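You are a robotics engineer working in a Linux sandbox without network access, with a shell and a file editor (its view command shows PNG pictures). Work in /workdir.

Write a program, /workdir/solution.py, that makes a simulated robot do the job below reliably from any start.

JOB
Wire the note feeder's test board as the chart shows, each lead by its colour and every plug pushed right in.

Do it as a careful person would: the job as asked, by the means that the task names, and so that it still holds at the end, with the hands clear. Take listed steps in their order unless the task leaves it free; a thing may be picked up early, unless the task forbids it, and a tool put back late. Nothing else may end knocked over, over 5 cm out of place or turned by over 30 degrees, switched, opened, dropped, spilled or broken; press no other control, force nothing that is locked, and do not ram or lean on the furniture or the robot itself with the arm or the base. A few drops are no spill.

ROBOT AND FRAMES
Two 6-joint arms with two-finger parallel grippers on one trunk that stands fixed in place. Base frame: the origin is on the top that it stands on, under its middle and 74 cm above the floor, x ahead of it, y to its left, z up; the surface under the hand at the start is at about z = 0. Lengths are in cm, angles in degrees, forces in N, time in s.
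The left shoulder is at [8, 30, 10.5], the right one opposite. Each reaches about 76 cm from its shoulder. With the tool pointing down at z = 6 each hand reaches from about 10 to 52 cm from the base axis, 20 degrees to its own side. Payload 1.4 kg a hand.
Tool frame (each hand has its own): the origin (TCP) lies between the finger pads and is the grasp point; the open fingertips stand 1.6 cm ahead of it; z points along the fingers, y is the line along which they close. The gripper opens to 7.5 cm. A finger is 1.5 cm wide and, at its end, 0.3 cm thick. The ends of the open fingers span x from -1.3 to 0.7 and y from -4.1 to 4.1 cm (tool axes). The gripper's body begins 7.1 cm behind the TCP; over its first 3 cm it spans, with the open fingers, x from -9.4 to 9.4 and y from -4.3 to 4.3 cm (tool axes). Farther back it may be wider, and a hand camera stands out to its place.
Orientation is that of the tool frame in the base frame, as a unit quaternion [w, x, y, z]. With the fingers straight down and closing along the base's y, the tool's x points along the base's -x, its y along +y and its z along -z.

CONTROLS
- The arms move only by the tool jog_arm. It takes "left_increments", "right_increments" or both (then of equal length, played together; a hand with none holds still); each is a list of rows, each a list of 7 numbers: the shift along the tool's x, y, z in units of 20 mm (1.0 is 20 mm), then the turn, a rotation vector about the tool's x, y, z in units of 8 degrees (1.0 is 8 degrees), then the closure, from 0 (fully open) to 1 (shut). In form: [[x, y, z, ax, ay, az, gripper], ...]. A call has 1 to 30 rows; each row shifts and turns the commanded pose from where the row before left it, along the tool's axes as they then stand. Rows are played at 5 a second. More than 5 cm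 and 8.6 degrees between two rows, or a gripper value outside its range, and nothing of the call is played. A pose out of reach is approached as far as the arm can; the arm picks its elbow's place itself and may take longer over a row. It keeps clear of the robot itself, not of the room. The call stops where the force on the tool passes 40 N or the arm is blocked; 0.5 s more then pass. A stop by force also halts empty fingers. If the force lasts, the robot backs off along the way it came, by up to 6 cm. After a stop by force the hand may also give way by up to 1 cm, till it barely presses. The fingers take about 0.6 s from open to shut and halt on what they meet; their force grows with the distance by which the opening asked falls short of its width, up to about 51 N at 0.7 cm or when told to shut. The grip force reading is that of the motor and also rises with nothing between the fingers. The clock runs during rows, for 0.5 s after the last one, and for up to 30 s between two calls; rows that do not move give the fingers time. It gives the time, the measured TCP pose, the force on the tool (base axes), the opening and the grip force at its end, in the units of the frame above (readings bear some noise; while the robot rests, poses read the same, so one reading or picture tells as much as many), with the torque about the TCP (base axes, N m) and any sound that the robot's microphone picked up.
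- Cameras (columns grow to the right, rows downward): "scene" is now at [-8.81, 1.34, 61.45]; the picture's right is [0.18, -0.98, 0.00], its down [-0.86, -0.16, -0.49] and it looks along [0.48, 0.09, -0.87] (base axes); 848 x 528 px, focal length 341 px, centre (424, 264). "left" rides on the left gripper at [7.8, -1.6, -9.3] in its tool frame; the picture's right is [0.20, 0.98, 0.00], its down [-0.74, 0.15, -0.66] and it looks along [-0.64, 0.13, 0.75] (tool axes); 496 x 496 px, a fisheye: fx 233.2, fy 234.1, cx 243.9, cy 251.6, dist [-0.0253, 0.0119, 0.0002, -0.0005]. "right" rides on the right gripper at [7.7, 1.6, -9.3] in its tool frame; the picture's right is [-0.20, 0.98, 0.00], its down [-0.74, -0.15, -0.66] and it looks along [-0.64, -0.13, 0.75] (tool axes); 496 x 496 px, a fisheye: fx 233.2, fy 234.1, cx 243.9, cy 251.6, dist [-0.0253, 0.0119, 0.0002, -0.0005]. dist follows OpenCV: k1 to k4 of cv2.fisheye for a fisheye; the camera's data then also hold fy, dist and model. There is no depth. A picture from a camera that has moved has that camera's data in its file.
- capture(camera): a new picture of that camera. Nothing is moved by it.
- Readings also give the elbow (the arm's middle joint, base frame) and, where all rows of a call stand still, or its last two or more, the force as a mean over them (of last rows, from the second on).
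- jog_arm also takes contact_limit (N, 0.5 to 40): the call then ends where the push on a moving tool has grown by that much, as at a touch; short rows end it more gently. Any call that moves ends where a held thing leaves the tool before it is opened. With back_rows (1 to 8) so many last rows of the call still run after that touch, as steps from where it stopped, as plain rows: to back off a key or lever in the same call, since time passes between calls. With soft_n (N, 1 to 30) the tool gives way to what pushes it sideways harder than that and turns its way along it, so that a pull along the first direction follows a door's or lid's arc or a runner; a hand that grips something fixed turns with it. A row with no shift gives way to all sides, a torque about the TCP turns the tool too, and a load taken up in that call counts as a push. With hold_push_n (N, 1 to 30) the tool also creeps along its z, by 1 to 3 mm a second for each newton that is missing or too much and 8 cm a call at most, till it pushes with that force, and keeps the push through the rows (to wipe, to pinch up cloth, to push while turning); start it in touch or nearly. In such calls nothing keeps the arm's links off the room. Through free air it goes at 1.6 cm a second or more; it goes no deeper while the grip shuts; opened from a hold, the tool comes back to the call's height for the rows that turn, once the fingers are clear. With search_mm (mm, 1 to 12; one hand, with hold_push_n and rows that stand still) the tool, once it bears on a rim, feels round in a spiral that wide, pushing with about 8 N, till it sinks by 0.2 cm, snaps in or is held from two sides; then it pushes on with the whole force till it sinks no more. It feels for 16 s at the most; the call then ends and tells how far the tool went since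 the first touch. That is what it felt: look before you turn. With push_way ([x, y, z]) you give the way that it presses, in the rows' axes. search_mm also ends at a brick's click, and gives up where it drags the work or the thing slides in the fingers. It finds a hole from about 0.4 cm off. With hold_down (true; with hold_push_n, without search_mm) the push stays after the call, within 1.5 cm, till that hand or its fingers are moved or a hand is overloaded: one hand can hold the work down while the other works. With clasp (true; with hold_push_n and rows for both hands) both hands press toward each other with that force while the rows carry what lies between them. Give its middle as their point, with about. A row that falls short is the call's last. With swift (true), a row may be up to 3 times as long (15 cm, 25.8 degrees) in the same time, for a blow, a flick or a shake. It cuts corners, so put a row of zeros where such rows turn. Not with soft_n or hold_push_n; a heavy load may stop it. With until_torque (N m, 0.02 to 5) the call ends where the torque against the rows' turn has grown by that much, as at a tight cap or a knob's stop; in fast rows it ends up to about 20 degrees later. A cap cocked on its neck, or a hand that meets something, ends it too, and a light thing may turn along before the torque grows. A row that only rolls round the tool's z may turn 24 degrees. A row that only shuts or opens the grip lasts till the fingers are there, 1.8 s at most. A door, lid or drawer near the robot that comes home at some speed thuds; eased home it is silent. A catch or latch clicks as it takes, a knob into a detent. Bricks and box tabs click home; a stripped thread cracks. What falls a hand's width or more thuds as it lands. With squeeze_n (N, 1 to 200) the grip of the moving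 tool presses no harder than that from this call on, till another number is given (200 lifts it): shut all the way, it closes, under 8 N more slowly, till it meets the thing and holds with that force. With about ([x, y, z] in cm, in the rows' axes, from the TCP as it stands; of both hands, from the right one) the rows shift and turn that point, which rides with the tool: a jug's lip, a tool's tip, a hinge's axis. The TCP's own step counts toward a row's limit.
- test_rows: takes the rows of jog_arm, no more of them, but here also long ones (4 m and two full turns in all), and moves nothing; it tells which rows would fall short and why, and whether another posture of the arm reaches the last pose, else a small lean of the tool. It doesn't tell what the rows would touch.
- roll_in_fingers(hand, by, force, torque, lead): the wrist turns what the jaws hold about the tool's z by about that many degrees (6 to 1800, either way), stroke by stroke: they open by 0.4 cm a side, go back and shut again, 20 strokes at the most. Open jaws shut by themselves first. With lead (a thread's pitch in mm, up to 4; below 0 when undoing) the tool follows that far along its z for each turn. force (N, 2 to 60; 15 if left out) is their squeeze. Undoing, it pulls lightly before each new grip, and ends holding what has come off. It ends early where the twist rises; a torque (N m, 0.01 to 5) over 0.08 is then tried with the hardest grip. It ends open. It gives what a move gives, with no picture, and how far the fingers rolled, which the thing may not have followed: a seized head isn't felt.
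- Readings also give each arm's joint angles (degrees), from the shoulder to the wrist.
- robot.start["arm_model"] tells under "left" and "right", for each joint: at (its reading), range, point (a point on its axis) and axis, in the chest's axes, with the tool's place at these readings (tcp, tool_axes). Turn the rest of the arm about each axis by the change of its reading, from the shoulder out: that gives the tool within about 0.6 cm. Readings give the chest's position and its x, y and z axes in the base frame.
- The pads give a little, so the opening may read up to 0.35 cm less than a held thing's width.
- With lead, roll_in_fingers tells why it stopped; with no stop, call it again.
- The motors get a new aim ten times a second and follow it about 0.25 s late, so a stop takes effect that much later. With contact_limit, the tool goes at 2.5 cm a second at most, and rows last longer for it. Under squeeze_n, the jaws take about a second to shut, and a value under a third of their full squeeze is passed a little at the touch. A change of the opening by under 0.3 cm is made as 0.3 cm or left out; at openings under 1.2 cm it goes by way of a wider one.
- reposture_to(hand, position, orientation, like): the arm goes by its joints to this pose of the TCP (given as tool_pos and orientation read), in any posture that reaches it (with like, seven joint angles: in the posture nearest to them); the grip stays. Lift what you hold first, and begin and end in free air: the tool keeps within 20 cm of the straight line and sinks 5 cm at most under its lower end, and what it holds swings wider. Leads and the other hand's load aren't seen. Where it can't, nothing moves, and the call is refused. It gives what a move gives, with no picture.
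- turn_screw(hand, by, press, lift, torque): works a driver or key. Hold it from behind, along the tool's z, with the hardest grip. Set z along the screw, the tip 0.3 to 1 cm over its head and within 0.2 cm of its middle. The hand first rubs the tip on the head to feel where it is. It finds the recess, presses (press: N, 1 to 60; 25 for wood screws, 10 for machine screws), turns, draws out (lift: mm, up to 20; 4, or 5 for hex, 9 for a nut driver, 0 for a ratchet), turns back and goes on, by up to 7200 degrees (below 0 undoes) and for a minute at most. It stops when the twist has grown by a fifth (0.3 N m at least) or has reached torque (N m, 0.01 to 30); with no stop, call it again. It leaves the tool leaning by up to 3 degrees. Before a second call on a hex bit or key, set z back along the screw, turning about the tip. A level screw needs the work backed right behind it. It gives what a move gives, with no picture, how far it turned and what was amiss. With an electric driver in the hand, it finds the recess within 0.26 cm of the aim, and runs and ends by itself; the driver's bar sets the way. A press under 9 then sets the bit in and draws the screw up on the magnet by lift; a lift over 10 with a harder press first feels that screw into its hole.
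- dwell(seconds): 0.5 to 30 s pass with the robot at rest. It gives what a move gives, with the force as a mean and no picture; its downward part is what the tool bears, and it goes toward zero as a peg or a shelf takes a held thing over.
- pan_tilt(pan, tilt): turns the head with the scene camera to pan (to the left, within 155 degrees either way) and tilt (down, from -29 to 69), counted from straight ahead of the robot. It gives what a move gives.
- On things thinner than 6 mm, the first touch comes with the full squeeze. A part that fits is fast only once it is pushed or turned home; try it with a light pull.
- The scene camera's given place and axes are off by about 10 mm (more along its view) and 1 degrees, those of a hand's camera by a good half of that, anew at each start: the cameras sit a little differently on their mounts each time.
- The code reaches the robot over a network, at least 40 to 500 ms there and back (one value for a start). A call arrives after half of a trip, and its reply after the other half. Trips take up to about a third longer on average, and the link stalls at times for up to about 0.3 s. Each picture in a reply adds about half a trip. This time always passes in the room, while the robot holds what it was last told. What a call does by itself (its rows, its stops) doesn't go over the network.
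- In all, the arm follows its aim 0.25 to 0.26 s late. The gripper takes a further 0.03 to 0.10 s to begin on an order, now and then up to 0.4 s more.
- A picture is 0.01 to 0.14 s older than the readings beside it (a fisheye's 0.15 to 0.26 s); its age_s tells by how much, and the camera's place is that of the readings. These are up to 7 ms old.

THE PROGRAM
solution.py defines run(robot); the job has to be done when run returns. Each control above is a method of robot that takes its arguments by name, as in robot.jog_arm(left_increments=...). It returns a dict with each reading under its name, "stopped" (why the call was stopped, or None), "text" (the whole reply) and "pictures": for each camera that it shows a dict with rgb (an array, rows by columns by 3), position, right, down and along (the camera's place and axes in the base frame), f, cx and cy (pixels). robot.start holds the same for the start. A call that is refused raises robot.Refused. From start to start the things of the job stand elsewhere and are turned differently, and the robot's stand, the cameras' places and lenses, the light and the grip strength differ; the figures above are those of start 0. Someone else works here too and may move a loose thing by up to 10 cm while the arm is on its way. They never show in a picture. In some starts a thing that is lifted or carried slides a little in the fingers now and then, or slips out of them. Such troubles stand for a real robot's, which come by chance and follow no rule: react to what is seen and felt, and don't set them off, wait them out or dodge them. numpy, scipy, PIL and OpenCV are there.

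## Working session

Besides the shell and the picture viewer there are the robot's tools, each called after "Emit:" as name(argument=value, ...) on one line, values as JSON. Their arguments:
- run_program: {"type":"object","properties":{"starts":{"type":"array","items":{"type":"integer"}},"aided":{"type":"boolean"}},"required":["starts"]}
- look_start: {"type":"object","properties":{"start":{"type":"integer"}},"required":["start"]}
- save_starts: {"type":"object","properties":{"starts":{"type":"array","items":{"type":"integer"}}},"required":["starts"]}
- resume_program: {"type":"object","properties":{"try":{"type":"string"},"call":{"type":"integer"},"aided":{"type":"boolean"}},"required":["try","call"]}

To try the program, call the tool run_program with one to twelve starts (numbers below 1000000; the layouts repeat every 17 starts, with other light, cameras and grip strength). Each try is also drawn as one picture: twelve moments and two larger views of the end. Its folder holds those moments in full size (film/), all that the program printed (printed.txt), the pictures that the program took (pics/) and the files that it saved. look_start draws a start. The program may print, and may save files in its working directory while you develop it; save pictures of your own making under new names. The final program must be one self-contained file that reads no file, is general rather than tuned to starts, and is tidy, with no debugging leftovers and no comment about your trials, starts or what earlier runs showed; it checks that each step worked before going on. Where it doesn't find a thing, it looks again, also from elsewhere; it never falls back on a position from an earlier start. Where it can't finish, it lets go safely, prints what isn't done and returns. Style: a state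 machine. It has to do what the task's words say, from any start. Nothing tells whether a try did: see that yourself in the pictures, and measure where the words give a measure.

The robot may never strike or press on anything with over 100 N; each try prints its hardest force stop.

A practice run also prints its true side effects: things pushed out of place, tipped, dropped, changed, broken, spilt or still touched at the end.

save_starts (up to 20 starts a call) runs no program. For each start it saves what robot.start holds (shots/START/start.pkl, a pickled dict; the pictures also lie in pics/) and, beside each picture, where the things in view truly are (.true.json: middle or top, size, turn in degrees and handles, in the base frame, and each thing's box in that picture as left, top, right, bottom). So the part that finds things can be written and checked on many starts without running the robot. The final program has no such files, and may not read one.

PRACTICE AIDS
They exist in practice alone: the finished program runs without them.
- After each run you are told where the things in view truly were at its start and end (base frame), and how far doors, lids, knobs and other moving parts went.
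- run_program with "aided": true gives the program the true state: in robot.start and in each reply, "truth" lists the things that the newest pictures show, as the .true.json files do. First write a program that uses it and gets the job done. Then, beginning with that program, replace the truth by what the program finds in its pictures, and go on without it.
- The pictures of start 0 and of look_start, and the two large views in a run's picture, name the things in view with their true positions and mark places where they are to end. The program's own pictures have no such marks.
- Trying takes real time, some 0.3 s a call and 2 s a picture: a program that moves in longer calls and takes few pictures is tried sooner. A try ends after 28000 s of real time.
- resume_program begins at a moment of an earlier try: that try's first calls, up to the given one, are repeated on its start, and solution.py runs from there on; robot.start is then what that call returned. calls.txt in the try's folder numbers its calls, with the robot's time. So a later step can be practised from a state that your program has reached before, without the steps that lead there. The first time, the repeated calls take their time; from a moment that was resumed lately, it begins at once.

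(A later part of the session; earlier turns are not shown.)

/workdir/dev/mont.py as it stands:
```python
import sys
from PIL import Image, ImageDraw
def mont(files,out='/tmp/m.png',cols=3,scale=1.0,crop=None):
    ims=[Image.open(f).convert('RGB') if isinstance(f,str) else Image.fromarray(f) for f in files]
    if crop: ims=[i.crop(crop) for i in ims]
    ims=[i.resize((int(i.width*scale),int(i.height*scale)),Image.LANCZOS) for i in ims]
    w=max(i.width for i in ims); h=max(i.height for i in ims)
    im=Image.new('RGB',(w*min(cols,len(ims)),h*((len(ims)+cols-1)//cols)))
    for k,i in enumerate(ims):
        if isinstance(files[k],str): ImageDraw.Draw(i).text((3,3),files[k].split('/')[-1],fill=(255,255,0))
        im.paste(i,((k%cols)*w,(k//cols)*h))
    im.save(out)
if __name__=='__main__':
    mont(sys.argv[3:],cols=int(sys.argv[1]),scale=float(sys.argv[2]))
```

```bash
cd /workdir; sed -n 200,440p src/g_job.py
```

```text
                found[colour] = plugs
        note("  look_over", arm.name, place, view.tag, {c: [(p.centre.round(1).tolist(), round(float(p.quality), 2)) for p in found[c]] for c in found})  #D
        return found

    def plan(self):
        """Order the work: leads on the right first, from the board outward; tight loops are closed last."""
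        board = self.room.board
        for u, v in SEARCH_PLACES:
            if len(self.lying) < len(self.wiring):
                self.lying = self.look_over(board.point(u, v)) | self.lying
        place = {colour: board.local(self.lying[colour][0].centre)[0] if colour in self.lying else -math.inf
                 for colour in self.wiring}
        order = sorted(place, key=lambda colour: (place[colour] < 0, abs(place[colour])))
        looped = [colour for colour in order if math.dist(*(SOCKETS[name] for name in self.wiring[colour])) < 10]
        self.todo = [colour for colour in order for _ in range(1 if colour in looped else 2)] + looped
        note("  plan", self.todo)  #D
        return self.find

    # ---- picking a plug up

    def find(self):
        """Look for the next plug, first where it was last; one that keeps failing is left till later."""
        if not self.todo:
            return self.inspect
        if self.failures > 5:
            self.todo, self.failures = sorted(self.todo, key=self.todo[0].__eq__), 0
        self.colour = self.todo[0]
        anchor = self.room.leash = self.room.anchor(self.colour)
        places = [self.room.board.point(u, v) for u, v in SEARCH_PLACES]
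        if self.colour in self.lying:
            last = at_height(np.mean([plug.centre for plug in self.lying[self.colour]], 0), 0)
            places = [last] + sorted(places, key=lambda place: math.dist(place, last))
        for place in places:
            if anchor is None or math.dist(place, anchor) < CORD_LENGTH + 8:
                if self.confirm(self.look_over(place).get(self.colour)):
                    return self.pick
        raise Setback(f"no loose {self.colour} plug is to be seen")

    def confirm(self, plugs):
        """Whether some of these plugs are seen alike from another viewpoint too, which a cord in the air is not."""
        for _ in range(3):
            if not plugs:
                break
            alike = [plug for plug in plugs for old in self.lying.get(self.colour, [])
                     if math.dist(plug.centre, old.centre) < 1.6 and plug.axis @ old.axis > 0.7]
            self.lying[self.colour] = alike[:2 if self.room.leash is None else 1] or plugs
            if alike:
                return True
            plugs = self.look_over(plugs[0].centre).get(self.colour)
        return False

    def grasps(self, arm, plug, ways=(1, -1), rolls=(0, -22, 22)):
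        """The ways in which this hand can take the plug from above, as (cost, way, roll, grasp)."""
        pitch = math.degrees(math.asin(plug.axis[2]))
        for way, roll, lean in itertools.product(ways, rolls, (-30, -22, -12, 0, 8, 16, 24, 31)):
            grasp = top_grasp(way, lean, pitch)
            postures = [arm.solve(*from_above(plug, way, roll, grasp, back), margin=2) for back in (-0.4, 4.5)]
            if all(q is not None for q in postures):
                points, tips = arm.outline(postures[0], PICK_OPENING), hand_points(PICK_OPENING)[:, 2] > 0
                points[tips, 2] = points[tips, 2].clip(plug.at(-0.8)[2] + 0.3)
                room = self.room.clearance(points).min()
                if room > -0.4:
                    detour = arm is self.right or not pin_is_free(grasp)
                    awkward = abs(lean - 6 - pitch / 4) / 12 + 0.4 * way + abs(roll) / 15
                    yield awkward + 5 * max(0.0, 0.7 - room) + 10 * detour, way, roll, grasp

    def pick(self):
        """Take the plug across its body; the right hand only fetches what the left cannot reach."""
        plugs = self.lying[self.colour]
        options = [(cost + self.crowding(plug.at(-0.8), 2.5) + self.chance(), arm, plug, *how)
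                   for arm in (self.left, self.right) for plug in plugs for cost, *how in self.grasps(arm, plug)]
        if not options:
            raise Setback(f"neither hand can get at the {self.colour} plug")
        _, arm, plug, way, roll, grasp = min(options, key=lambda option: option[0])
        note("  pick", arm.name, plug.centre, plug.axis, way, roll, yaw_of(grasp.axis[[0, 2]]), "cost", _)  #D
        rest = [other.centre for other in plugs if other is not plug] + [plug.at(-8)]
        self.trailing = rest[0] if self.room.leash is None else None
        self.park(self.other(arm))
        arm.opening = PICK_OPENING
        self.room.travel(arm, arm.posture(*from_above(plug, way, roll, grasp, 4.5)), rest=3)
        for back in (1.8, 0.9):
            plug = self.room.rest_on_ground(self.sight(arm, plug.loosen(0.25, 4)))
            grasp = min(self.grasps(arm, plug, [way], [roll]), key=lambda option: option[0], default=[grasp])[-1]
            arm.settle(*from_above(plug, way, roll, grasp, back), within=0.2)
        arm.slide(*from_above(plug, way, roll, grasp, -0.3))
        note("    down", arm.pose()[0] - from_above(plug, way, roll, grasp, 0)[0], arm.force)  #D
        self.take_body(arm, plug)
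        self.again = self.present if arm is self.left else self.fetch
        arm.withdraw(4.0)
        self.check_load(arm)
        return self.again

    def fetch(self):
        """Lay the held plug on a free spot of the table, where the left hand can take it well."""
        arm, room = self.keeper(), self.room
        if arm is None:
            return self.find
        load = arm.load
        height = max(FINGER_APEX[2], load.tip[2], load.rear[2]) + 0.7
        spots = [room.board.point(u, v) for u in (-32, -26, 26, 32) for v in range(-10, 15, 4)]
        for spot in sorted(spots, key=lambda spot: self.crowding(spot, 8) + abs(math.dist(spot, self.left.base) - 36) / 3
                           + math.dist(spot, arm.pose()[0]) / 10 + self.chance()):
            turns = [frame(-UP, heading(yaw)) for yaw in range(0, 360, 30)]
            for R in sorted(turns, key=lambda R: (self.left.base - spot) @ R @ load.axis):
                low, high = (arm.solve(at_height(spot, z), R, margin=5) for z in (height, height + 7))
                if low is not None and high is not None and min(room.gap(arm, high) - 2.5, room.cord_slack(arm, high, load)) > -1:
                    room.travel(arm, high, speed=10.0)
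                    arm.go(low, speed=6.0)
                    self.lying[self.colour] = [load.out_of(*arm.pose())]
                    arm.let_go()
                    return self.find
        raise Setback("there is no free spot to lay the plug down")

    # ---- carrying

    def aloft(self, place):
        """A posture with the left hand at this place, as near to upright as it can be there."""
        arm = self.left
        outward = unit(at_height(place, 0) - arm.base)
        for lean in range(0, 120, 10):
            R = frame(sind(lean) * outward - cosd(lean) * UP, -cosd(lean) * outward - sind(lean) * UP)
            q = arm.solve(place, R, margin=5)
            if q is not None:
                return q
        raise Setback("the left arm cannot lift the lead")

    def bring_trailing_end(self, side):
        """Lift the whole lead and lay its loose end down on this side of the board, unless it lies there."""
        board, arm = self.room.board, self.left
        if self.trailing is None or side * board.local(self.trailing)[0] > BOARD_HALF[0]:
            return
        spot = min((board.point(side * 28, v) for v in range(-8, 9, 2)),
                   key=lambda spot: self.crowding(spot, 10) + 0.3 * abs(math.dist(spot, arm.base) - 35))
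        note("  swing", self.trailing, spot)  #D
        inward = -side * board.axes[:, 0]
        self.room.travel(arm, self.aloft(at_height(self.trailing, 25)))
        arm.go(self.aloft(at_height(spot, 47)), [self.aloft(at_height(self.trailing, 47))], rest=8)
        arm.go(self.aloft(at_height(spot + 9 * inward, 21)), [self.aloft(at_height(spot + inward, 33))], speed=8.0)
        self.trailing = spot

    # ---- taking the plug again from behind

    def handover_poses(self, centre, axis, up):
        """Tool poses at the handover: left showing the pin, left from behind, right on the pin."""
        side = np.cross(up, axis)
        return (holding(self.left.load, centre, axis, -np.sign(self.left.load.axis[0]) * side),
                holding(REAR_GRASP, centre, axis, -side), holding(PIN_GRASP, centre, axis, up))

    def handover_fits(self, *station):
        arms, backs, spares = (self.left, self.left, self.right), (5, 5, 8), (4, 10, 10)
        for arm, (p, R), grasp, back, spare in zip(arms, self.handover_poses(*station), (None, REAR_GRASP, None), backs, spares):
            near, far = arm.solve(p, R, margin=spare), arm.solve(p - back * R[:, 2], R, margin=3)
            if near is None or far is None or self.room.gap(arm, near) < 2 or self.room.cord_slack(arm, near, grasp) < 0:
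                return False
        return True

    def present(self):
        """Hold the pin out to the right hand."""
        room, left = self.room, self.left
        if not pin_is_free(left.load):
            return self.fetch
        self.bring_trailing_end(1)
        wish = np.minimum(room.board.point(26, 5, 20), (33, math.inf, math.inf))
        if room.leash is not None:
            wish = at_height(room.leash + 18 * unit(wish - room.leash), 20)
        for offset in sorted(room.random.normal(0, 1.3, (1200, 5)), key=np.linalg.norm):
            centre = wish + offset[:3] * (5, 5, 2)
            axis = heading(yaw_of(centre - left.base) - 57 + 10 * offset[3])
            up = turn(axis * math.radians(48 + 8 * offset[4])) @ UP
            if self.handover_fits(centre, axis, up):
                self.station = centre, axis, up
                note("  station", centre, yaw_of(axis), up, offset)  #D
                room.travel(left, left.posture(*self.handover_poses(*self.station)[0]), speed=10.0, rest=3)
                return self.clamp
        return self.fetch

    def clamp(self):
        """Take the pin with the right hand."""
        left, right = self.left, self.right
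        self.check_load(left)
        if not pin_is_free(left.load):
            return self.fetch
        held = left.load.out_of(*left.pose())
        closing = np.cross(left.pose()[1][:, 1], held.axis)
        closing *= np.sign(closing @ self.station[2])
        plug = held.copy().loosen(0.3, 2)
        note("    left belief", plug.centre, plug.axis, "truth", true_plug(self, plug))  #D

        def pose(back):
            return holding(PIN_GRASP, plug.centre, plug.axis, closing, back)

        right.opening = 2.2
        self.room.travel(right, right.posture(*pose(8)), speed=18.0, rest=0)
        for back in (4.0, 1.8):
            right.settle(*pose(back), within=0.3)
            plug = observe(right.look(), self.colour, plug.loosen(0.08, 1), left.solids()) or plug
            note("    right belief", plug.centre, plug.axis)  #D
        back = 0.0
        for _ in range(3):
            right.grip(1.6)
            right.settle(*pose(back))
            right.look()  #D
            right.grip(0.0)
            note("    clamped", right.width, right.force, left.force)  #D
            if PIN_WIDTHS[0] < right.width < PIN_WIDTHS[1]:
                right.load = PIN_GRASP.copy()
                self.plug = held.loosen(0.2, 4).square_to(right.pose()[1][:, 1])
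                return self.regrasp
            back += 0.5 if right.width > PIN_WIDTHS[1] else -0.35
        right.grip(2.2)
        raise Setback("the right hand does not get hold of the pin")

    def regrasp(self):
        """Let go with the left hand and take the body again from behind."""
        left, right, plug = self.left, self.right, self.plug.copy()
        up = right.pose()[1][:, 1]
        left.let_go(2.8, 5.0)
        self.again = self.regrasp

        def pose(grasp, back):
            return holding(grasp, plug.centre, plug.axis, -np.cross(up, plug.axis), back)

        for grasp, back in ((top_grasp(1, 20), 4.5), (REAR_GRASP, 4.0), (REAR_GRASP, 1.5)):
            if back > 3:
                self.room.travel(left, left.posture(*pose(grasp, back)), rest=3)
            else:
                left.settle(*pose(grasp, back), within=0.2)
            plug = self.sight(left, plug.loosen(0.1, 2).square_to(up), right.solids())
        left.settle(*pose(REAR_GRASP, 0))
        self.take_body(left, plug)
        self.again = self.approach
        self.park(right, withdraw=True)
        self.check_load(left)
        return self.approach

    # ---- plugging in

    def upright(self, tip, grasp=None, back=0.0):
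        """The left hand's pose with the held pin pointing down at this point."""
        return holding(grasp or self.left.load, tip + PLUG_TIP * UP, -UP, self.closing, back)
```

```bash
cd /workdir; sed -n 440,670p src/g_job.py; cat dev/harness.py; cat dev/build.sh
```

```text
    def choose_side(self, hole, grasp):
        """Choose from which side the left hand works at this socket: with room for it, and a view of the hole."""
        room, left, options = self.room, self.left, []
        far_end = next((point for point in (room.leash, self.trailing) if point is not None), hole)
        cord = at_height(far_end - hole, 0) / max(1.0, math.dist(far_end, hole))
        for yaw in range(0, 360, 10):
            self.closing = np.cross(heading(yaw), UP)
            deep = left.solve(*self.upright(hole - PIN_LENGTH * UP, grasp), margin=12)
            high = left.solve(*self.upright(hole + 4 * UP, grasp), margin=3)
            if deep is not None and high is not None and room.cord_slack(left, high, left.load) > 0:
                p, R = left.pose(deep)
                points = p + hand_points(2.4) @ R.T
                gap = min(room.clearance(points, but=self.socket).min(), (room.fixed_clearance(points).min() - 2) / 3)
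                sight = np.linspace(hole, left.camera_pose(deep)[0] + PIN_LENGTH * UP, 20)[3:]
                score = (min(gap, 1.0) + 3 * min(room.clearance(sight, but=self.socket).min(), 1.0)
                         + 0.3 * min(room.cord_slack(left, np.linspace(left.q, high, 20), left.load).min(), 0.0)
                         - 0.5 * heading(yaw) @ cord + min(left.chain.margin(high), 16) / 20 + 0.6 * self.chance())
                if gap > 0.3:
                    options.append((score, self.closing))
        if not options:
            raise Setback(f"the left hand cannot get at socket {self.socket}")
        self.closing = max(options, key=lambda option: option[0])[1]

    def approach(self):
        """Bring the pin over its socket, coming in low so that a loose end stays out on the table."""
        room, left = self.room, self.left
        free = [name for name in self.wiring[self.colour] if name not in room.seated]
        self.socket = max(free, key=SOCKETS.get)
        hole, side = room.board.socket(self.socket), np.sign(SOCKETS[self.socket][0])
        self.bring_trailing_end(side)
        self.choose_side(hole, left.load)
        if self.trailing is not None and math.dist(left.pose()[0], hole) > 12:
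            entry = left.solve(*self.upright(room.board.point(side * 20, SOCKETS[self.socket][1], BLOCK_TOP + 4)))
            if entry is not None:
                room.travel(left, entry, speed=10.0, rest=0)
        note("  approach", yaw_of(np.cross(UP, self.closing)) - room.board.yaw, np.degrees(left.posture(*self.upright(hole + 4 * UP))))  #D
        room.travel(left, left.posture(*self.upright(hole + 4 * UP)), speed=10.0, rest=3)
        return self.insert

    def insert(self):
        """Touch the block beside the socket, see from there where the hole is, and set the pin into it."""
        left, board = self.left, self.room.board
        view = self.check_load(left)
        if self.room.follow_board(view):
            raise Setback("the board has been moved")
        ring = find_ring(view, board.socket(self.socket), 1.2)
        if ring is None:
            raise Setback(f"socket {self.socket} is not seen where it was")
        hole = self.hole = view.hit(ring, BLOCK_TOP)
        note("    hole", hole - board.socket(self.socket))  #D
        away = unit(at_height(hole - view.p, 0))
        aim = hole + board.axes @ (math.copysign(0.8, away @ board.axes[:, 0]), 0.4 * away @ board.axes[:, 1], 0)
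        if self.peck(aim) > 0.4:
            raise Setback(f"the pin met nothing beside socket {self.socket}")
        drift = self.see_miss(level=True) - (aim - hole)
        for along, across in PECKS:
            aim = hole + along * away + across * np.cross(UP, away) - drift
            if self.peck(aim) > 0.25:
                return self.seat
            drift += 0.55 * (self.see_miss() - (aim - hole) - drift)
        raise Setback(f"the pin does not enter socket {self.socket}")

    def peck(self, aim):
        """Lower the pin lightly on this point, each joint coming the same way each time; gives how deep it got."""
        left = self.left
        high, low, deep = (left.need(*self.upright(aim + z * UP)) for z in (1.6, 0.6, -0.4))
        way = np.where(deep - high > math.radians(-0.2), 1, -1)
        lag = way * (JOINT_FRICTION + JOINT_PLAY)
        start = low - way * np.maximum(abs(low - high), math.radians(1.3))
        path = [high - lag, start - lag, start - lag, low + lag, deep + lag, deep + lag + left.give(deep, -2.5 * UP)]
        if not left.follow(path, speed=3.0, rest=2):
            raise Setback(f"the left arm was stopped over socket {self.socket}")
        note("    peck", aim - self.hole, "depth", BLOCK_TOP - left.place(left.load.tip)[2], left.force, "truth", true_tip(self))  #D
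        return BLOCK_TOP - left.place(left.load.tip)[2]

    def see_miss(self, level=False):
        """By how much the pin, standing on the block, is seen to miss the hole; level takes its length from that."""
        left = self.left
        view = left.look()
        seen = observe(view, self.colour, left.load.copy().loosen(0.1, 3).out_of(*left.pose()))
        if seen is None or seen.axis[2] > -cosd(9):
            raise Setback("the plug is not seen upright over its socket")
        tip, ring = view.hit(view.project(seen.tip), BLOCK_TOP), find_ring(view, self.hole, 0.4)
        if level:
            seen.centre += tip - seen.tip
            left.load = seen.into(*left.pose())
        note("    miss", tip - (self.hole if ring is None else view.hit(ring, BLOCK_TOP)), ring is not None, "tilt", np.degrees(seen.axis[:2]), "truth", true_tip(self))  #D
        return tip - (self.hole if ring is None else view.hit(ring, BLOCK_TOP))

    def push(self):
        """Push the held plug down, a little harder row by row, and ease off; gives how far it went."""
        left = self.left
        start = left.place(left.load.tip)
        hole = at_height(start, BLOCK_TOP)
        mouth = left.need(*self.upright(hole))
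        for force in range(6, 46, 4):
            depth = min(BLOCK_TOP - left.place(left.load.tip)[2] + 0.3, PIN_LENGTH + 0.1)
            q = left.need(*self.upright(hole - depth * UP))
            moved = left.follow([left.lead(q, mouth) + left.give(q, -force * UP)], speed=3.0)
            note("    push", force, moved, left.place(left.load.tip) - hole, left.force)  #D
            if not moved or left.force[2] > FIRM_PUSH:
                break
        left.follow([left.reading], speed=3.0, rest=2)
        note("    eased", left.place(left.load.tip) - hole, left.force, "advance", start[2] - left.place(left.load.tip)[2])  #D
        return start[2] - left.place(left.load.tip)[2]

    def seat(self):
        """Push the plug home, letting it right itself between pushes, till it goes no farther."""
        left = self.left
        self.push()
        self.room.seated[self.socket] = self.todo.pop(0)
        if self.trailing is not None:
            self.lying[self.colour] = [Plug(self.hole + 21 * unit(self.trailing - self.hole), UP)]
        for _ in range(3):
            plug = Plug(left.place(left.load.centre), -UP)
            left.grip(1.8)
            left.look()  #D
            note("    truth", true_tip(self))  #D
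            self.take_body(left, plug)
            if self.push() < 0.1:
                break
        left.let_go()
        return self.check

    def unseat(self):
        """Put the socket in work back on the list."""
        self.todo.insert(0, self.room.seated.pop(self.socket))
        self.home.discard(self.socket)
        self.lying[self.colour] = [Plug(self.hole, UP)]
        self.room.leash = self.room.anchor(self.colour)

    def standing(self, view):
        """The plug that this view shows standing in the socket in work, or None."""
        block = self.hole + box((-1, 1), (-1, 1), (-2, -0.15))
        belief = Plug(self.hole + (PLUG_FACE + 0.3) * UP, -UP, 0.06, 1).loosen(0.4, 0, UP)
        plug = observe(view, self.colour, belief, [block])
        return plug if plug and plug.quality > 0.08 else None

    def views_of_socket(self):
        """Slanting pictures of the socket in work: from where the left hand is, then from other sides."""
        left = self.left
        sight = self.hole - left.camera_pose(left.q)[0]
        if np.linalg.norm(sight) < 24 and -0.85 < unit(sight)[2] < -0.4:
            left.wait()
            yield left.look()
        for q in self.room.viewpoints(left, self.hole, 17, 26, steepest=0.82)[0][:4]:
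            self.room.travel(left, q, rest=3)
            yield left.look()

    def check(self):
        """See whether the plug is right in; one that stands proud is pushed again, one that is gone is sought."""
        gaps = []
        for view in self.views_of_socket():
            plug = self.standing(view)
            note("    check", view.tag, self.socket, plug and (plug.at(PLUG_FACE) - self.hole, plug.quality), "truth", true_tip(self))  #D
            if plug:
                self.plug = plug
                gaps.append(plug.at(PLUG_FACE)[2] - BLOCK_TOP)
                if np.mean(gaps) < HOME_GAP:
                    self.home.add(self.socket)
                    self.failures = 0
                    return self.find
            elif self.room.follow_board(view):
                self.hole = self.room.board.socket(self.socket)
                return self.check
            elif find_ring(view, self.hole, 0.5) is not None:
                self.unseat()
                raise Setback(f"socket {self.socket} is empty")
        if not gaps:
            raise Setback(f"the plug in socket {self.socket} is not seen")
        self.home.discard(self.socket)
        self.retakes[self.socket] += 1
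        return self.retake if self.retakes[self.socket] < 3 else self.find

    def retake(self):
        """Take hold again of a plug that stands part way in."""
        left, plug = self.left, self.plug
        self.choose_side(self.hole, REAR_GRASP)
        left.opening = 2.4
        self.room.travel(left, left.posture(*self.upright(plug.tip, REAR_GRASP, 4.0)), rest=3)
        for back in (1.5, 0.0):
            plug = self.sight(left, plug.loosen(0.08, 1))
            left.settle(*self.upright(plug.tip, REAR_GRASP, back), within=0.12)
        self.take_body(left, plug)
        self.unseat()
        self.again = self.approach
        return self.seat

    def inspect(self):
        """When all is in, look once more at each plug."""
        if not self.unchecked:
            return None
        self.socket = self.unchecked.pop()
        self.colour, self.hole = self.room.seated[self.socket], self.room.board.socket(self.socket)
        self.room.leash = self.trailing = None
        return self.check

    # ---- when a step has failed, and at the end

    def clear_hands(self, keeper=None):
        for arm in (self.right, self.left):
            if arm is not keeper:
                self.park(arm, withdraw=True)

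    def recover(self):
        """Part the hands; try the step again with the plug in hand, or lay it down and begin anew."""
        for arm in (self.left, self.right):
            arm.wait()
        keeper = self.keeper()
        self.clear_hands(keeper)
        if keeper is None:
            return self.survey if self.todo is None else self.find
        if keeper.pose()[0][2] < CORD_TOP:
            keeper.withdraw(4.0, UP)
        return self.again if self.failures % 2 else self.fetch

    def finish(self):
        """Leave the hands empty and clear, and tell what is not done."""
        for step in (self.recover, self.fetch, self.clear_hands):
            try:
                step()
            except (Setback, self.robot.Refused) as trouble:
                print(f"finish: {trouble}")
        missing = [name for name in SOCKETS if name not in self.home]
        print(f"Not done: no plug was seen right in at {', '.join(missing)}." if missing else "All eight plugs are in.")


def run(robot):
    Job(robot).run()


# ---- development harness
import pickle, time as _time, base64, zlib, traceback
class Logged:
    def __init__(s, robot):
        s._r = robot; s.start = robot.start; s.Refused = robot.Refused; s.log = []; s.n = 0; s.clock = 0; s.truth = []; s.keep('start', {}, robot.start)
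    def keep(s, name, kw, r):
        s.last = r; s.clock = r.get('time', s.clock)
        for p in r.get('pictures', {}).values(): p['tag'] = s.n
        if r.get('pictures'): s.truth = r.get('truth', [])
        r = dict(r); r.pop('text', None)
        if r.get('stopped'): note('!! stopped', r['stopped'])
        if any('reach' in k for k in r): note('!! reach', [k for k in r if 'reach' in k])
        if 'pictures' in r: r['pictures'] = {c: {k: v for k, v in p.items() if k != 'rgb'} for c, p in r['pictures'].items()}
        s.log.append((name, kw, r))
    def __getattr__(s, name):
        if name.startswith('__'): raise AttributeError(name)
        def call(**kw):
            r = getattr(s._r, name)(**kw); s.n += 1; s.keep(name, kw, r)
            return r
        return call
    def save(s): pickle.dump(s.log, open('log.pkl', 'wb')); pickle.dump(_fits, open('fits.pkl', 'wb')); pickle.dump(_states, open('states.pkl', 'wb'))
def truth(r, name): return [t for t in r.get('truth', []) if name in t['name']]
_notes = open('notes.txt', 'w'); _fits = []; _states = {}; _tb = {}
def note(*a):
    with np.printoptions(suppress=True, precision=2, linewidth=200): print(*[round(float(x), 2) if isinstance(x, (float, np.floating)) else x for x in a], file=_notes, flush=True)
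def keep_fit(view, belief, fit, screens, colour, seen):
    _fits.append((view.tag, colour, view.p, view.R, belief.centre, belief.axis, belief.doubt.copy(), fit.centre, fit.axis, list(screens), seen))
def _true_board(job):
    for t in job.robot.truth:
        if 'board' in t['name']: _tb['b'] = Board(*t['centre'][:2], t['yaw'])
    if 'b' not in _tb:
        for t in truth(job.robot.start, 'board'): _tb['b'] = Board(*t['centre'][:2], t['yaw'])
    return _tb.get('b')
def true_plug(job, plug):
    """belief minus truth, in the board's axes"""
    T = [np.array(t['centre']) for t in job.robot.truth if t['name'] == job.colour + ' plug']; B = _true_board(job)
    if not T or B is None: return None
    return min((job.room.board.local(plug.at(0.15)) - B.local(t) for t in T), key=np.linalg.norm)
def true_tip(job):
    T = [t for t in job.robot.truth if t['name'] == job.colour + ' plug']; B = _true_board(job)
    if not T or B is None: return None
    t = min(T, key=lambda t: math.dist(t['centre'], B.socket(job.socket)))
    return B.local(np.array(t['centre'])) - (*SOCKETS[job.socket], 7.2), t.get('tilt')
def _plain(x):
    if isinstance(x, Logged): return ('$robot',)
    if hasattr(x, '__self__') and isinstance(x.__self__, Job): return ('$method', x.__name__)
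    if isinstance(x, (Arm, Chain, Board, Room, Plug, Job)): return ('$' + type(x).__name__, {k: _plain(v) for k, v in vars(x).items() if k != 'survey'})
    if isinstance(x, dict): return {k: _plain(v) for k, v in x.items()}
    if isinstance(x, (list, tuple)): return type(x)(_plain(v) for v in x)
    return x
def _alive(x, robot):
    if isinstance(x, tuple) and x and isinstance(x[0], str) and x[0].startswith('$'):
        if x[0] == '$robot': return robot
        if x[0] == '$method': return x
        o = object.__new__(globals()[x[0][1:]]); vars(o).update({k: _alive(v, robot) for k, v in x[1].items()}); return o
    if isinstance(x, dict): return {k: _alive(v, robot) for k, v in x.items()}
    if isinstance(x, (list, tuple)): return type(x)(_alive(v, robot) for v in x)
    return x
class _Enough(Exception): pass
LIMIT = 99; RESUME = None
def checkpoint(job, state):
    _states[job.robot.n] = pickle.dumps((state.__name__, _plain(job)))
    if job.room and len(job.home) >= LIMIT: raise _Enough
def run(robot):
    r = Logged(robot)
    try:
        if RESUME:
            name, plain = pickle.loads(zlib.decompress(base64.b64decode(RESUME[min(RESUME, key=lambda t: abs(t - robot.start['time']))]))); job = _alive(plain, r); job.survey = getattr(job, name)
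            if getattr(job, 'again', None): job.again = getattr(job, job.again[1])
            for k, v in DEFAULTS.items(): vars(job).setdefault(k, v)
        else: job = Job(r)
        job.run()
    except _Enough: pass
    except Exception: note(traceback.format_exc()); raise
    finally: r.save()
DEFAULTS = {}
def keep_cand(*a): pass
#!/bin/bash
# build.sh clean : the program alone;  build.sh [python lines...] : with the development harness
cd /workdir
if [ "$1" = clean ]; then cat src/[a-z]_*.py | grep -v '#D$' > solution.py; else cat src/[a-z]_*.py dev/harness.py > solution.py; for l in "$@"; do echo "$l" >> solution.py; done; fi
python3 -c "import ast;ast.parse(open('/workdir/solution.py').read())"
```

```bash
cd /workdir; ls; ls dev; cat dev/ev.py; cat dev/drag.py; cat dev/plan1.py; cat dev/off.py; ls tries 2>/dev/null | tail -20
```

```text
dev
pics
runs
shots
solution.py
src
start0
b1.py
b2.py
b3.py
build.sh
cal.py
cal2.py
cal_s2.pkl
cam.py
chk.py
drag.py
e1.py
e10.py
e11.py
e12.py
e13.py
e14.py
e2.py
e3.py
e4.py
e5.py
e6.py
e7.py
e8.py
e9.py
edit.py
ev.py
f1.py
f2.py
f3.py
fits.py
g1.py
g2.py
g_job_old.txt
harness.py
kin1.py
kin2.py
lib0.py
lint.py
model2.py
mont.py
off.py
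plan1.py
plan2.py
plan3.py
plan4.py
pv.py
res.py
seats.py
show.py
t0.py
t1.py
t10.py
t11.py
t12.py
t13.py
t14.py
t15.py
t16.py
t17.py
t18.py
t19.py
t2.py
t20.py
t21.py
t22.py
t23.py
t24.py
t25.py
t26.py
t27.py
t28.py
t3.py
t30.py
t31.py
t32.py
t33.py
t34.py
t35.py
t36.py
t37.py
t38.py
t39.py
t4.py
t40.py
t41.py
t42.py
t43.py
t5.py
t6.py
t7.py
t8.py
t9.py
x1.py
"""ev.py run [from to]: compact story of a run"""
import sys,re
L=open(f'/workdir/runs/{sys.argv[1]}/notes.txt').read().split('\n'); lo,hi=(int(sys.argv[2]),int(sys.argv[3])) if len(sys.argv)>2 else (0,99999)
out='';call=0
for l in L:
    if l.startswith('STATE'):
        w=l.split(); call=int(w[w.index('call')+1])
        if lo<=call<=hi: out+=('\n' if w[1] in('find','inspect') else '')+f' {w[1]}@{call}'+(f'({w[2]})' if w[1]=='pick' else f'({w[3]} {w[4]})' if w[1] in('insert','check') else '')
    elif lo<=call<=hi:
        if l.startswith('SETBACK'): out+=' [!'+l.split(' ',2)[2][:60]+']'
        elif l.startswith('!!'): out+=' {'+l[3:130]+'}'
        elif l.strip().startswith('peck'): out+='.'
        elif l.strip().startswith('swing'): out+='~'
        elif l.strip().startswith('look_over'): out+='o'
        elif l.strip().startswith('clamped'): out+='c'
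print(out)
"""drag.py runs: when the board moved; with -a also the cord's azimuth range in every second-plug carry"""
exec(open('/workdir/dev/off.py').read())
for run in [a for a in sys.argv[1:] if a[0]!='-']:
    log=pickle.load(open(f'/workdir/runs/{run}/log.pkl','rb')); S=states(run); keys=sorted(S); last=None; print('==',run); moves={}
    for i,(n,kw,r) in enumerate(log):
        t=truth(r,'board')
        if t:
            P=np.r_[t[0]['centre'][:2],t[0]['yaw']]
            if last is not None and (math.dist(P[:2],last[1][:2])>0.45 or abs(P[2]-last[1][2])>1.5):
                ks=[k for k in keys if last[0]<=k<i] or [max(k for k in keys if k<i)]
                j=pickle.loads(S[ks[0]])[1][1]; print('   MOVED',last[0],i,j['colour'],[pickle.loads(S[k])[0] for k in ks][:4],'second' if j['room'][1]['leash'] is not None else 'first',(P-last[1]).round(1))
            last=i,P
    if '-a' in sys.argv:
      for k,k2 in zip(keys,keys[1:]):
        n,j=job_at(S,k)
        if n!='approach' or j.room.leash is None or j.left.load is None: continue
        L=j.left; p,R=L.chain.forward(L.aim); g=L.load; az=[]
        for i in range(k+1,k2+1):
            for row in log[i][1].get('left_increments',[]):
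                p=p+R@(2*np.array(row[:3])); R=R@turn(np.radians(8*np.array(row[3:6]))); d=R.T@(j.room.leash-p)-g.rear; az.append(math.atan2(d[1],-d@np.cross((0,1,0),g.axis)))
        if az: az=np.degrees(np.unwrap(az)); print(f'   carry {k} {j.colour} az {az[0]:.0f} max {az[np.abs(az).argmax()]:.0f} end {az[-1]:.0f}')
"""offline planner test: python3 dev/plan1.py VORDER starts..."""
exec(open('/workdir/dev/off.py').read())
import time
VORDER=int(sys.argv[1])
WIRING={'red':['BATTERY +','SWITCH IN'],'yellow':['SWITCH OUT','BUTTON IN'],'blue':['MOTOR +','BUTTON OUT'],'black':['BATTERY -','MOTOR -']}
def setup(s):
    start=pickle.load(open(f'/workdir/shots/{s}/start.pkl','rb')); J=Job(Fake(start)); J.robot.Refused=KeyError
    T=json.load(open(f'/workdir/shots/{s}/pics/000_scene.true.json'))['things']
    b=[t for t in T if 'board' in t['name']][0]; B=Board(*b['centre'][:2],b['yaw'])
    C=Board(*B.point(0,CH)[:2],B.yaw)
    J.room=Room(B,C,(J.left,J.right)); J.wiring=WIRING; J.T=T
    for a in (J.left,J.right):
        def go(q,via=(),a=a,**k):
            a.path=[a.q,*via,q]; a.q=a.reading=a.aim=q
        a.go=go; a.opening=2.4
    return J
CH=21.0
if __name__=='__main__':
  for s in sys.argv[2:]:
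    J=setup(s); room=J.room; B=room.board; L,Rr=J.left,J.right
    print('start',s,B.centre[:2],B.yaw)
    J.todo=['red','yellow','yellow','black','black','blue','red','blue']
    while J.todo:
        J.colour=J.todo[0]; room.leash=room.anchor(J.colour); J.trailing=None if room.leash is not None else B.point(30,0); out=f'  {J.colour:6}'; t=time.time()
        try:
            L.load=None; Rr.load=None; J.park(Rr); L.load=top_grasp(-1,8)
            L.q=J.aloft(B.point(24,3,8) if room.leash is None else at_height(room.leash+15*unit(B.point(24,3)-room.leash),14))
            nxt=J.present()
            if nxt!=J.clamp: raise Setback('no station')
            ps=J.handover_poses(*J.station); out+=f' st {B.local(J.station[0]).round()} x{J.station[0][0]:.0f} yaw{yaw_of(J.station[1]):.0f} m '
            out+=' '.join(f'{a.chain.margin(a.solve(*p)):.0f}' for a,p in zip((L,L,Rr),ps))
            room.travel(Rr,Rr.posture(ps[2][0]-8*ps[2][1][:,2],ps[2][1])); out+=f' r{len(Rr.path)-2}'
            L.load=REAR_GRASP.copy(); L.q=L.solve(*ps[1]); J.park(Rr); out+=f' r{len(Rr.path)-2}'
            out+=f' slack {room.cord_slack(L,L.q,L.load):.1f}'
            J.approach(); path=np.vstack([np.linspace(a,b,20) for a,b in zip(L.path,L.path[1:])])
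            out+=f' | {J.socket:10} side {(yaw_of(np.cross(UP,J.closing))-B.yaw+180)%360-180:.0f} via{len(L.path)-2} m{L.chain.margin(L.q):.0f} cord {room.cord_slack(L,path,L.load).min():.1f} len {np.abs(np.diff(L.path,axis=0)).max(1).sum()/np.abs(L.path[-1]-L.path[0]).max():.1f} z{L.pose(path)[0][:,2].max():.0f}'
            J.hole=B.socket(J.socket); room.seated[J.socket]=J.todo.pop(0); L.load=None
            P,S=room.viewpoints(L,J.hole,17,26,0.82); out+=f" views {len(P)}"
        except Setback as e:
            out+=f' !! {e}'
            free=[n for n in WIRING[J.colour] if n not in room.seated]; room.seated[max(free,key=lambda n:(SOCKETS[n][0],VORDER*SOCKETS[n][1]))]=J.todo.pop(0)
        print(out,f'{time.time()-t:.1f}s')
"""offline helpers: load sources and logs"""
import glob, pickle, os, sys, json
from PIL import Image, ImageDraw
for _f in sorted(glob.glob('/workdir/src/[a-z]_*.py')): exec(compile(open(_f).read(), _f, 'exec'))
from mont import mont
def note(*a): pass
def keep_fit(*a): pass
def keep_cand(*a): pass
np.set_printoptions(suppress=True, linewidth=170, precision=2)
def truth(r, name): return [t for t in r.get('truth', []) if name in t['name']]
def loadlog(run):
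    d = glob.glob(f'/workdir/runs/{run}')[0]
    log = pickle.load(open(d + '/log.pkl', 'rb'))
    files = {c: sorted(glob.glob(f'{d}/pics/*_{c}.png'), key=lambda f: int(os.path.basename(f).split('_')[0])) for c in ('left', 'right', 'scene')}
    for c in files:
        P = [r['pictures'][c] for n, kw, r in log if c in r.get('pictures', {})]
        assert len(P) <= len(files[c]), (c, len(P), len(files[c]))
        for p, f in zip(P, files[c][len(files[c]) - len(P):]):
            if 'rgb' not in p: p['rgb'] = cv2.imread(f)[..., ::-1].copy()
    return log
class Fake:
    def __init__(s, start): s.start = start
def replay(run):
    log = loadlog(run); rob = Fake(log[0][2]); A = {h: Arm(rob, h) for h in ('left', 'right')}; V = []
    for i, (n, kw, r) in enumerate(log):
        if 'left_tool_pos' in r:
            for a in A.values(): a.read(r)
        if n == 'capture':
            c = kw['camera']; v = View(r['pictures'][c], A.get(c)); v.cam = c; v.truth = r.get('truth', []); v.call = i; v.raw = r['pictures'][c]; V.append(v)
    return A, V, log
def show(a, g=0.8): return ((np.asarray(a) / 255.) ** g * 255).astype(np.uint8)
def draw(v, plugs, size=110, zoom=4, g=0.7, centre=None, img=None):
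    c = v.project(plugs[0].centre if centre is None else centre).round().astype(int); h = size // 2
    src = show(v.rgb, g) if img is None else np.repeat(np.uint8(img * 255)[..., None], 3, 2)
    pad = cv2.copyMakeBorder(src, 300, 300, 300, 300, cv2.BORDER_CONSTANT); c = np.clip(c, -200, 700)
    im = cv2.resize(pad[c[1] + 300 - h:c[1] + 300 + h, c[0] + 300 - h:c[0] + 300 + h], None, fx=zoom, fy=zoom, interpolation=cv2.INTER_CUBIC)
    for P, col in zip(plugs, [(0, 255, 0), (255, 0, 255), (0, 255, 255), (255, 255, 255)] * 3):
        pts = outline(v, np.r_[P.centre, P.axis][None])[0][0]; ok = getattr(P, 'seen', np.ones(len(pts), bool))
        for x, o in zip((v.project(pts) - c + h + 0.5) * zoom - 0.5, ok): cv2.circle(im, tuple(x.round().astype(int)), 1, col if o else (90, 90, 255), -1)
    return np.ascontiguousarray(np.rot90(im, 2))
import zlib
def states(run):
    d = glob.glob(f'/workdir/runs/{run}')[0]; return pickle.load(open(d + '/states.pkl', 'rb'))
def posed(run):
    """views of a state-machine run with that run's last calibration"""
    A, V, log = replay(run); S = states(run); name, plain = pickle.loads(S[max(S)]); j = plain[1]
    for h in A: A[h].errors = j[h][1]['errors']
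    b = j['room'][1]['board'][1]; B = Board(*b['centre'][:2], b['yaw'])
    for v in V:
        v.tag = v.call
        if v.arm: v.update(); v.cache.pop('clear', None)
    t = truth(log[0][2], 'board'); TB = Board(*t[0]['centre'][:2], t[0]['yaw']) if t else None
    return A, V, log, B, TB
def alive(x):
    if isinstance(x, tuple) and x and isinstance(x[0], str) and x[0].startswith('$'):
        if x[0] in ('$robot', '$method'): return x
        o = object.__new__(globals()[x[0][1:]]); vars(o).update({k: alive(v) for k, v in x[1].items()}); return o
    if isinstance(x, dict): return {k: alive(v) for k, v in x.items()}
    if isinstance(x, (list, tuple)): return type(x)(alive(v) for v in x)
    return x
def job_at(S, call):
    k = max(k for k in S if k <= call); name, plain = pickle.loads(S[k]); return name, alive(plain)
```

View /workdir/start0/pics/000_scene.png

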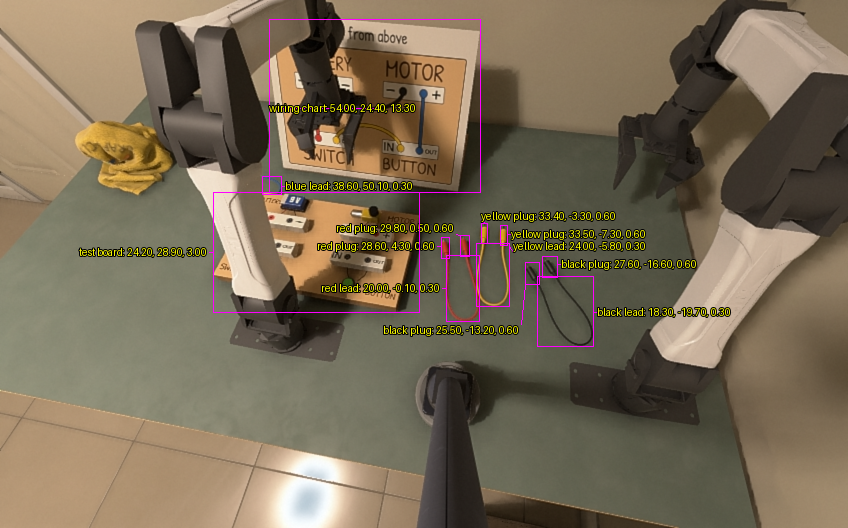

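```bash
cd /workdir; ls runs | tail -8; for r in $(ls runs | grep ^029); do echo "== $r"; python3 dev/ev.py $r | sed -E 's/ (present|clamp|regrasp|approach|seat|find)@[0-9]+//g' | cut -c1-260 | head -24; grep -a '  approach' runs/$r/notes.txt | awk '{printf "%s ", $2}'; echo; done
```

```text
026_start8
028_start0
029_start0
029_start11
029_start13
029_start2
029_start5
029_start8
== 029_start0
 survey@0 calibrate@4 plan@57oo
o pick@65(red)c~ insert@119(BATTERY +).. check@147(BATTERY +)
o pick@151(yellow)c insert@195(BUTTON IN).. check@232(BUTTON IN)
oo pick@238(yellow)c insert@279(SWITCH OUT).. check@305(SWITCH OUT)
o pick@310(black)c insert@360(MOTOR -).... check@390(MOTOR -)
oo pick@396(black) [!the right arm cannot reach [31.8 -3.3 17.2]] recover@409 [!the right arm cannot reach [25.6 -5.3 20.5]] recover@414 fetch@416
oo pick@424(black) [!the right arm cannot reach [28.4 -6.5 16. ]] recover@437c insert@472(BATTERY -) [!the board has been moved] recover@474 fetch@476
oo pick@484(black) [!neither hand can get at the black plug] recover@484
oo pick@493(black) [!neither hand can get at the black plug] recover@493
o pick@500(blue)~c insert@546(MOTOR +) [!socket MOTOR + is not seen where it was] recover@548 insert@551(MOTOR +) [!socket MOTOR + is not seen where it was] recover@553 fetch@555
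oo pick@563(blue) [!the left hand shut to 0.0 cm, not on a plug's body] recover@575
o pick@582(blue)c insert@627(MOTOR +)... check@655(MOTOR +)
oo pick@661(red)c insert@707(SWITCH IN).. check@733(SWITCH IN)
ooo pick@741(blue) [!the right arm cannot reach [28.2 -2.1 15.9]] recover@759 [!the right arm cannot reach [31.4 -1.1 17. ]] recover@764 fetch@766
oo pick@774(blue)c insert@820(BUTTON OUT) [!the board has been moved] recover@822 insert@825(BUTTON OUT).. check@862(BUTTON OUT)
o pick@866(black) [!neither hand can get at the black plug] recover@866
oo pick@875(black) [!neither hand can get at the black plug] recover@875
ooo pick@886(black) [!neither hand can get at the black plug] recover@886
o pick@893(black) [!neither hand can get at the black plug] recover@893
o pick@900(black) [!neither hand can get at the black plug] recover@900
o pick@907(black) [!neither hand can get at the black plug] recover@907
o pick@914(black) [!neither hand can get at the black plug] recover@914
o pick@921(black) [!the left arm cannot reach [34.1 11.3  4.3]] recover@923
o pick@930(black) [!neither hand can get at the black plug] recover@930
1.47 181.47 231.47 191.47 231.47 205.83 205.83 205.83 245.83 -94.17 -70.1 209.9 
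== 029_start11
 survey@0 calibrate@4 plan@58oo
o pick@66(red)c~ insert@115(BATTERY +)... check@144(BATTERY +)
o pick@148(yellow)c insert@198(BUTTON IN).. check@226(BUTTON IN)
oo pick@232(yellow)c insert@280(SWITCH OUT) [!the board has been moved] recover@282 insert@285(SWITCH OUT).. check@311(SWITCH OUT)
o pick@316(black)c insert@363(MOTOR -).. check@390(MOTOR -)
ooo pick@398(black)c insert@442(BATTERY -) [!the board has been moved] recover@444 [!the left hand cannot get at socket BATTERY -] recover@446 fetch@448
oo pick@456(black)c insert@498(BATTERY -).. check@547(BATTERY -)
o pick@553(blue)~c insert@602(MOTOR +).. check@642(MOTOR +)
oo pick@648(red)c insert@697(SWITCH IN).. check@725(SWITCH IN)
oo pick@732(blue)c insert@773(BUTTON OUT)... check@802(BUTTON OUT)

 inspect@804 check@804(BUTTON OUT)

 inspect@806 check@806(BUTTON IN)

 inspect@808 check@808(SWITCH OUT)

 inspect@810 check@810(SWITCH IN)

 inspect@812 check@812(MOTOR +)

 inspect@814 check@814(MOTOR -)

 inspect@816 check@816(BATTERY -)
-21.18 168.82 208.82 223.22 173.22 203.22 -70.25 199.75 239.75 -90.25 
== 029_start13
 survey@0 calibrate@4 plan@58oo
o pick@65(red)c~ insert@114(BATTERY +).. check@142(BATTERY +)
o pick@146(yellow)c insert@189(BUTTON IN).. check@240(BUTTON IN)
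oo pick@246(yellow)c insert@290(SWITCH OUT) [!socket SWITCH OUT is not seen where it was] recover@292 insert@296(SWITCH OUT) [!socket SWITCH OUT is not seen where it was] recover@298 fetch@300
ooooo pick@314(yellow) [!the left hand shut to 0.0 cm, not on a plug's body] recover@325
o pick@332(yellow) [!the left hand shut to 0.0 cm, not on a plug's body] recover@343
o pick@350(yellow)c insert@400(SWITCH OUT) [!the board has been moved] recover@402 insert@406(SWITCH OUT) [!socket SWITCH OUT is not seen where it was] recover@408 fetch@411
o pick@417(black)c insert@466(MOTOR -) [!the board has been moved] recover@468 insert@471(MOTOR -)... check@501(MOTOR -)
oo pick@507(black)c insert@553(BATTERY -).. check@591(BATTERY -)
o pick@595(blue)~c insert@650(MOTOR +).... check@682(MOTOR +)
ooooooooo pick@702(red) [!the left camera does not show the red plug where it was] recover@704
o pick@711(red) [!the left camera does not show the red plug where it was] recover@713
o pick@720(red) [!the left camera does not show the red plug where it was] recover@727
oo pick@736(red)c insert@785(SWITCH IN) [!socket SWITCH IN is not seen where it was] recover@787 fetch@789 {stopped stopped in row 1 (left hand): the force on the tool passed its limit at 55 N (the readings are from after the stop); th}
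ooo pick@799(red)c insert@850(SWITCH IN) [!the board has been moved] recover@852 insert@855(SWITCH IN).. check@882(SWITCH IN)
oo pick@889(blue)c insert@936(BUTTON OUT).... check@978(BUTTON OUT)
oo pick@984(yellow)c insert@1027(SWITCH OUT)... check@1056(SWITCH OUT)

 inspect@1058 check@1058(BUTTON OUT)

 inspect@1062 check@1062(BUTTON IN)

 inspect@1064 check@1064(SWITCH OUT)

-13.98 176.02 216.02 216.02 256.02 -92.95 187.05 203.96 203.96 203.96 223.96 233.96 191.22 -88.78 201.22 
== 029_start2
 survey@0 calibrate@4 plan@57oo
o pick@65(red)c~ insert@119(BATTERY +).. check@147(BATTERY +)
o pick@151(yellow)c insert@199(BUTTON IN).. check@226(BUTTON IN)
oo pick@232(yellow)c insert@273(SWITCH OUT).. check@312(SWITCH OUT)
o pick@317(black)c insert@361(MOTOR -).. check@389(MOTOR -)
oo pick@395(black)c insert@437(BATTERY -) [!the board has been moved] recover@439 insert@442(BATTERY -).... check@474(BATTERY -)
ooooooooooooooooooo [!no loose blue plug is to be seen] recover@518
oo pick@527(blue) [!neither hand can get at the blue plug] recover@527
o pick@534(blue) [!neither hand can get at the blue plug] recover@534
o pick@541(blue) [!neither hand can get at the blue plug] recover@541
o pick@548(blue) [!neither hand can get at the blue plug] recover@548
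o pick@555(blue) [!neither hand can get at the blue plug] recover@555
ooooo pick@570(red) [!neither hand can get at the red plug] recover@570
ooo pick@581(red) [!neither hand can get at the red plug] recover@581
ooo pick@593(red) [!neither hand can get at the red plug] recover@593
o pick@600(red) [!neither hand can get at the red plug] recover@600
o pick@607(red) [!neither hand can get at the red plug] recover@607
ooooooo [!no loose red plug is to be seen] recover@626
o pick@633(blue) [!neither hand can get at the blue plug] recover@633
o pick@640(blue) [!neither hand can get at the blue plug] recover@640
o pick@647(blue) [!neither hand can get at the blue plug] recover@647
o pick@654(blue) [!neither hand can get at the blue plug] recover@654
o pick@661(blue) [!neither hand can get at the blue plug] recover@661
o pick@668(blue) [!neither hand can get at the blue plug] recover@668
16.75 206.75 236.75 196.75 226.75 216.04 
== 029_start5
 survey@0 calibrate@4 plan@57oo
o pick@65(red)c~ insert@111(BATTERY +).. check@139(BATTERY +)
o pick@143(yellow)c insert@188(BUTTON IN).. check@215(BUTTON IN)
oo pick@221(yellow)c insert@264(SWITCH OUT).. check@290(SWITCH OUT)
oooooo pick@305(black) {stopped stopped in row 1 (left hand): the held thing left the tool; the commanded pose is now the measured one} [!the black plug is no longer in the left hand] recover@318
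o pick@325(black)~ [!the right arm cannot reach [28.4 -3.5 16.7]] recover@343 fetch@345
oo pick@353(black) [!the right arm cannot reach [23.4 -5.  18.9]] recover@368c insert@403(MOTOR -).. check@431(MOTOR -)
oo pick@437(black)c insert@478(BATTERY -).. check@505(BATTERY -)
 [!no free way for the left arm] recover@507
o pick@514(blue)~c insert@565(MOTOR +)...... check@601(MOTOR +)
oo pick@607(red)c insert@656(SWITCH IN).. check@695(SWITCH IN)
oo pick@702(blue)c insert@742(BUTTON OUT).. check@768(BUTTON OUT)

 inspect@770 check@770(BUTTON OUT)

 inspect@772 check@772(BUTTON IN)

 inspect@774 check@774(SWITCH OUT)

 inspect@776 check@776(SWITCH IN)

 inspect@780 check@780(MOTOR +)

 inspect@782 check@782(MOTOR -)
14.75 194.75 234.75 214.75 234.75 214.75 274.75 -55.25 
== 029_start8
 survey@0 calibrate@4 plan@58oo
o pick@66(red)c~ insert@114(BATTERY +).. check@142(BATTERY +)
o pick@146(yellow)c insert@191(BUTTON IN).. check@243(BUTTON IN)
oo pick@249(yellow) [!the right arm cannot reach [37.  -0.9 16.4]] recover@262 [!the right arm cannot reach [29.2 -2.1 17.9]] recover@267 fetch@269 [!no free way for the left arm] recover@269cc insert@310(SWITCH OUT).. check@338(SWITCH OUT)
o pick@343(black) [!the left hand shut to 0.0 cm, not on a plug's body] recover@354
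o pick@362(black) [!the left hand shut to 0.0 cm, not on a plug's body] recover@373
o pick@381(black) [!the left hand shut to 0.0 cm, not on a plug's body] recover@394
o pick@402(black) [!the left hand shut to 0.0 cm, not on a plug's body] recover@413
o pick@420(black)c insert@468(MOTOR -).... check@500(MOTOR -)
oo pick@507(black)c insert@555(BATTERY -) [!the board has been moved] recover@557 insert@561(BATTERY -). [!the pin met nothing beside socket BATTERY -] recover@564 fetch@567
oo pick@575(black)c insert@614(BATTERY -) [!the board has been moved] recover@616 insert@619(BATTERY -).. check@647(BATTERY -)
o pick@651(blue)~c insert@703(MOTOR +)...... check@763(MOTOR +)
oo pick@769(red) [!the right arm cannot reach [39.2 24.2 19.9]] recover@789c insert@831(SWITCH IN)... check@861(SWITCH IN)
ooo pick@869(blue)c insert@914(BUTTON OUT).. check@942(BUTTON OUT)

 inspect@944 check@944(BUTTON OUT)

 inspect@946 check@946(BUTTON IN)

 inspect@948 check@948(SWITCH OUT)

 inspect@950 check@950(SWITCH IN)

 inspect@952 check@952(MOTOR +)
5.42 205.42 235.42 205.42 215.42 168.96 218.96 219.5 209.5 -90.5 -90.5 
```

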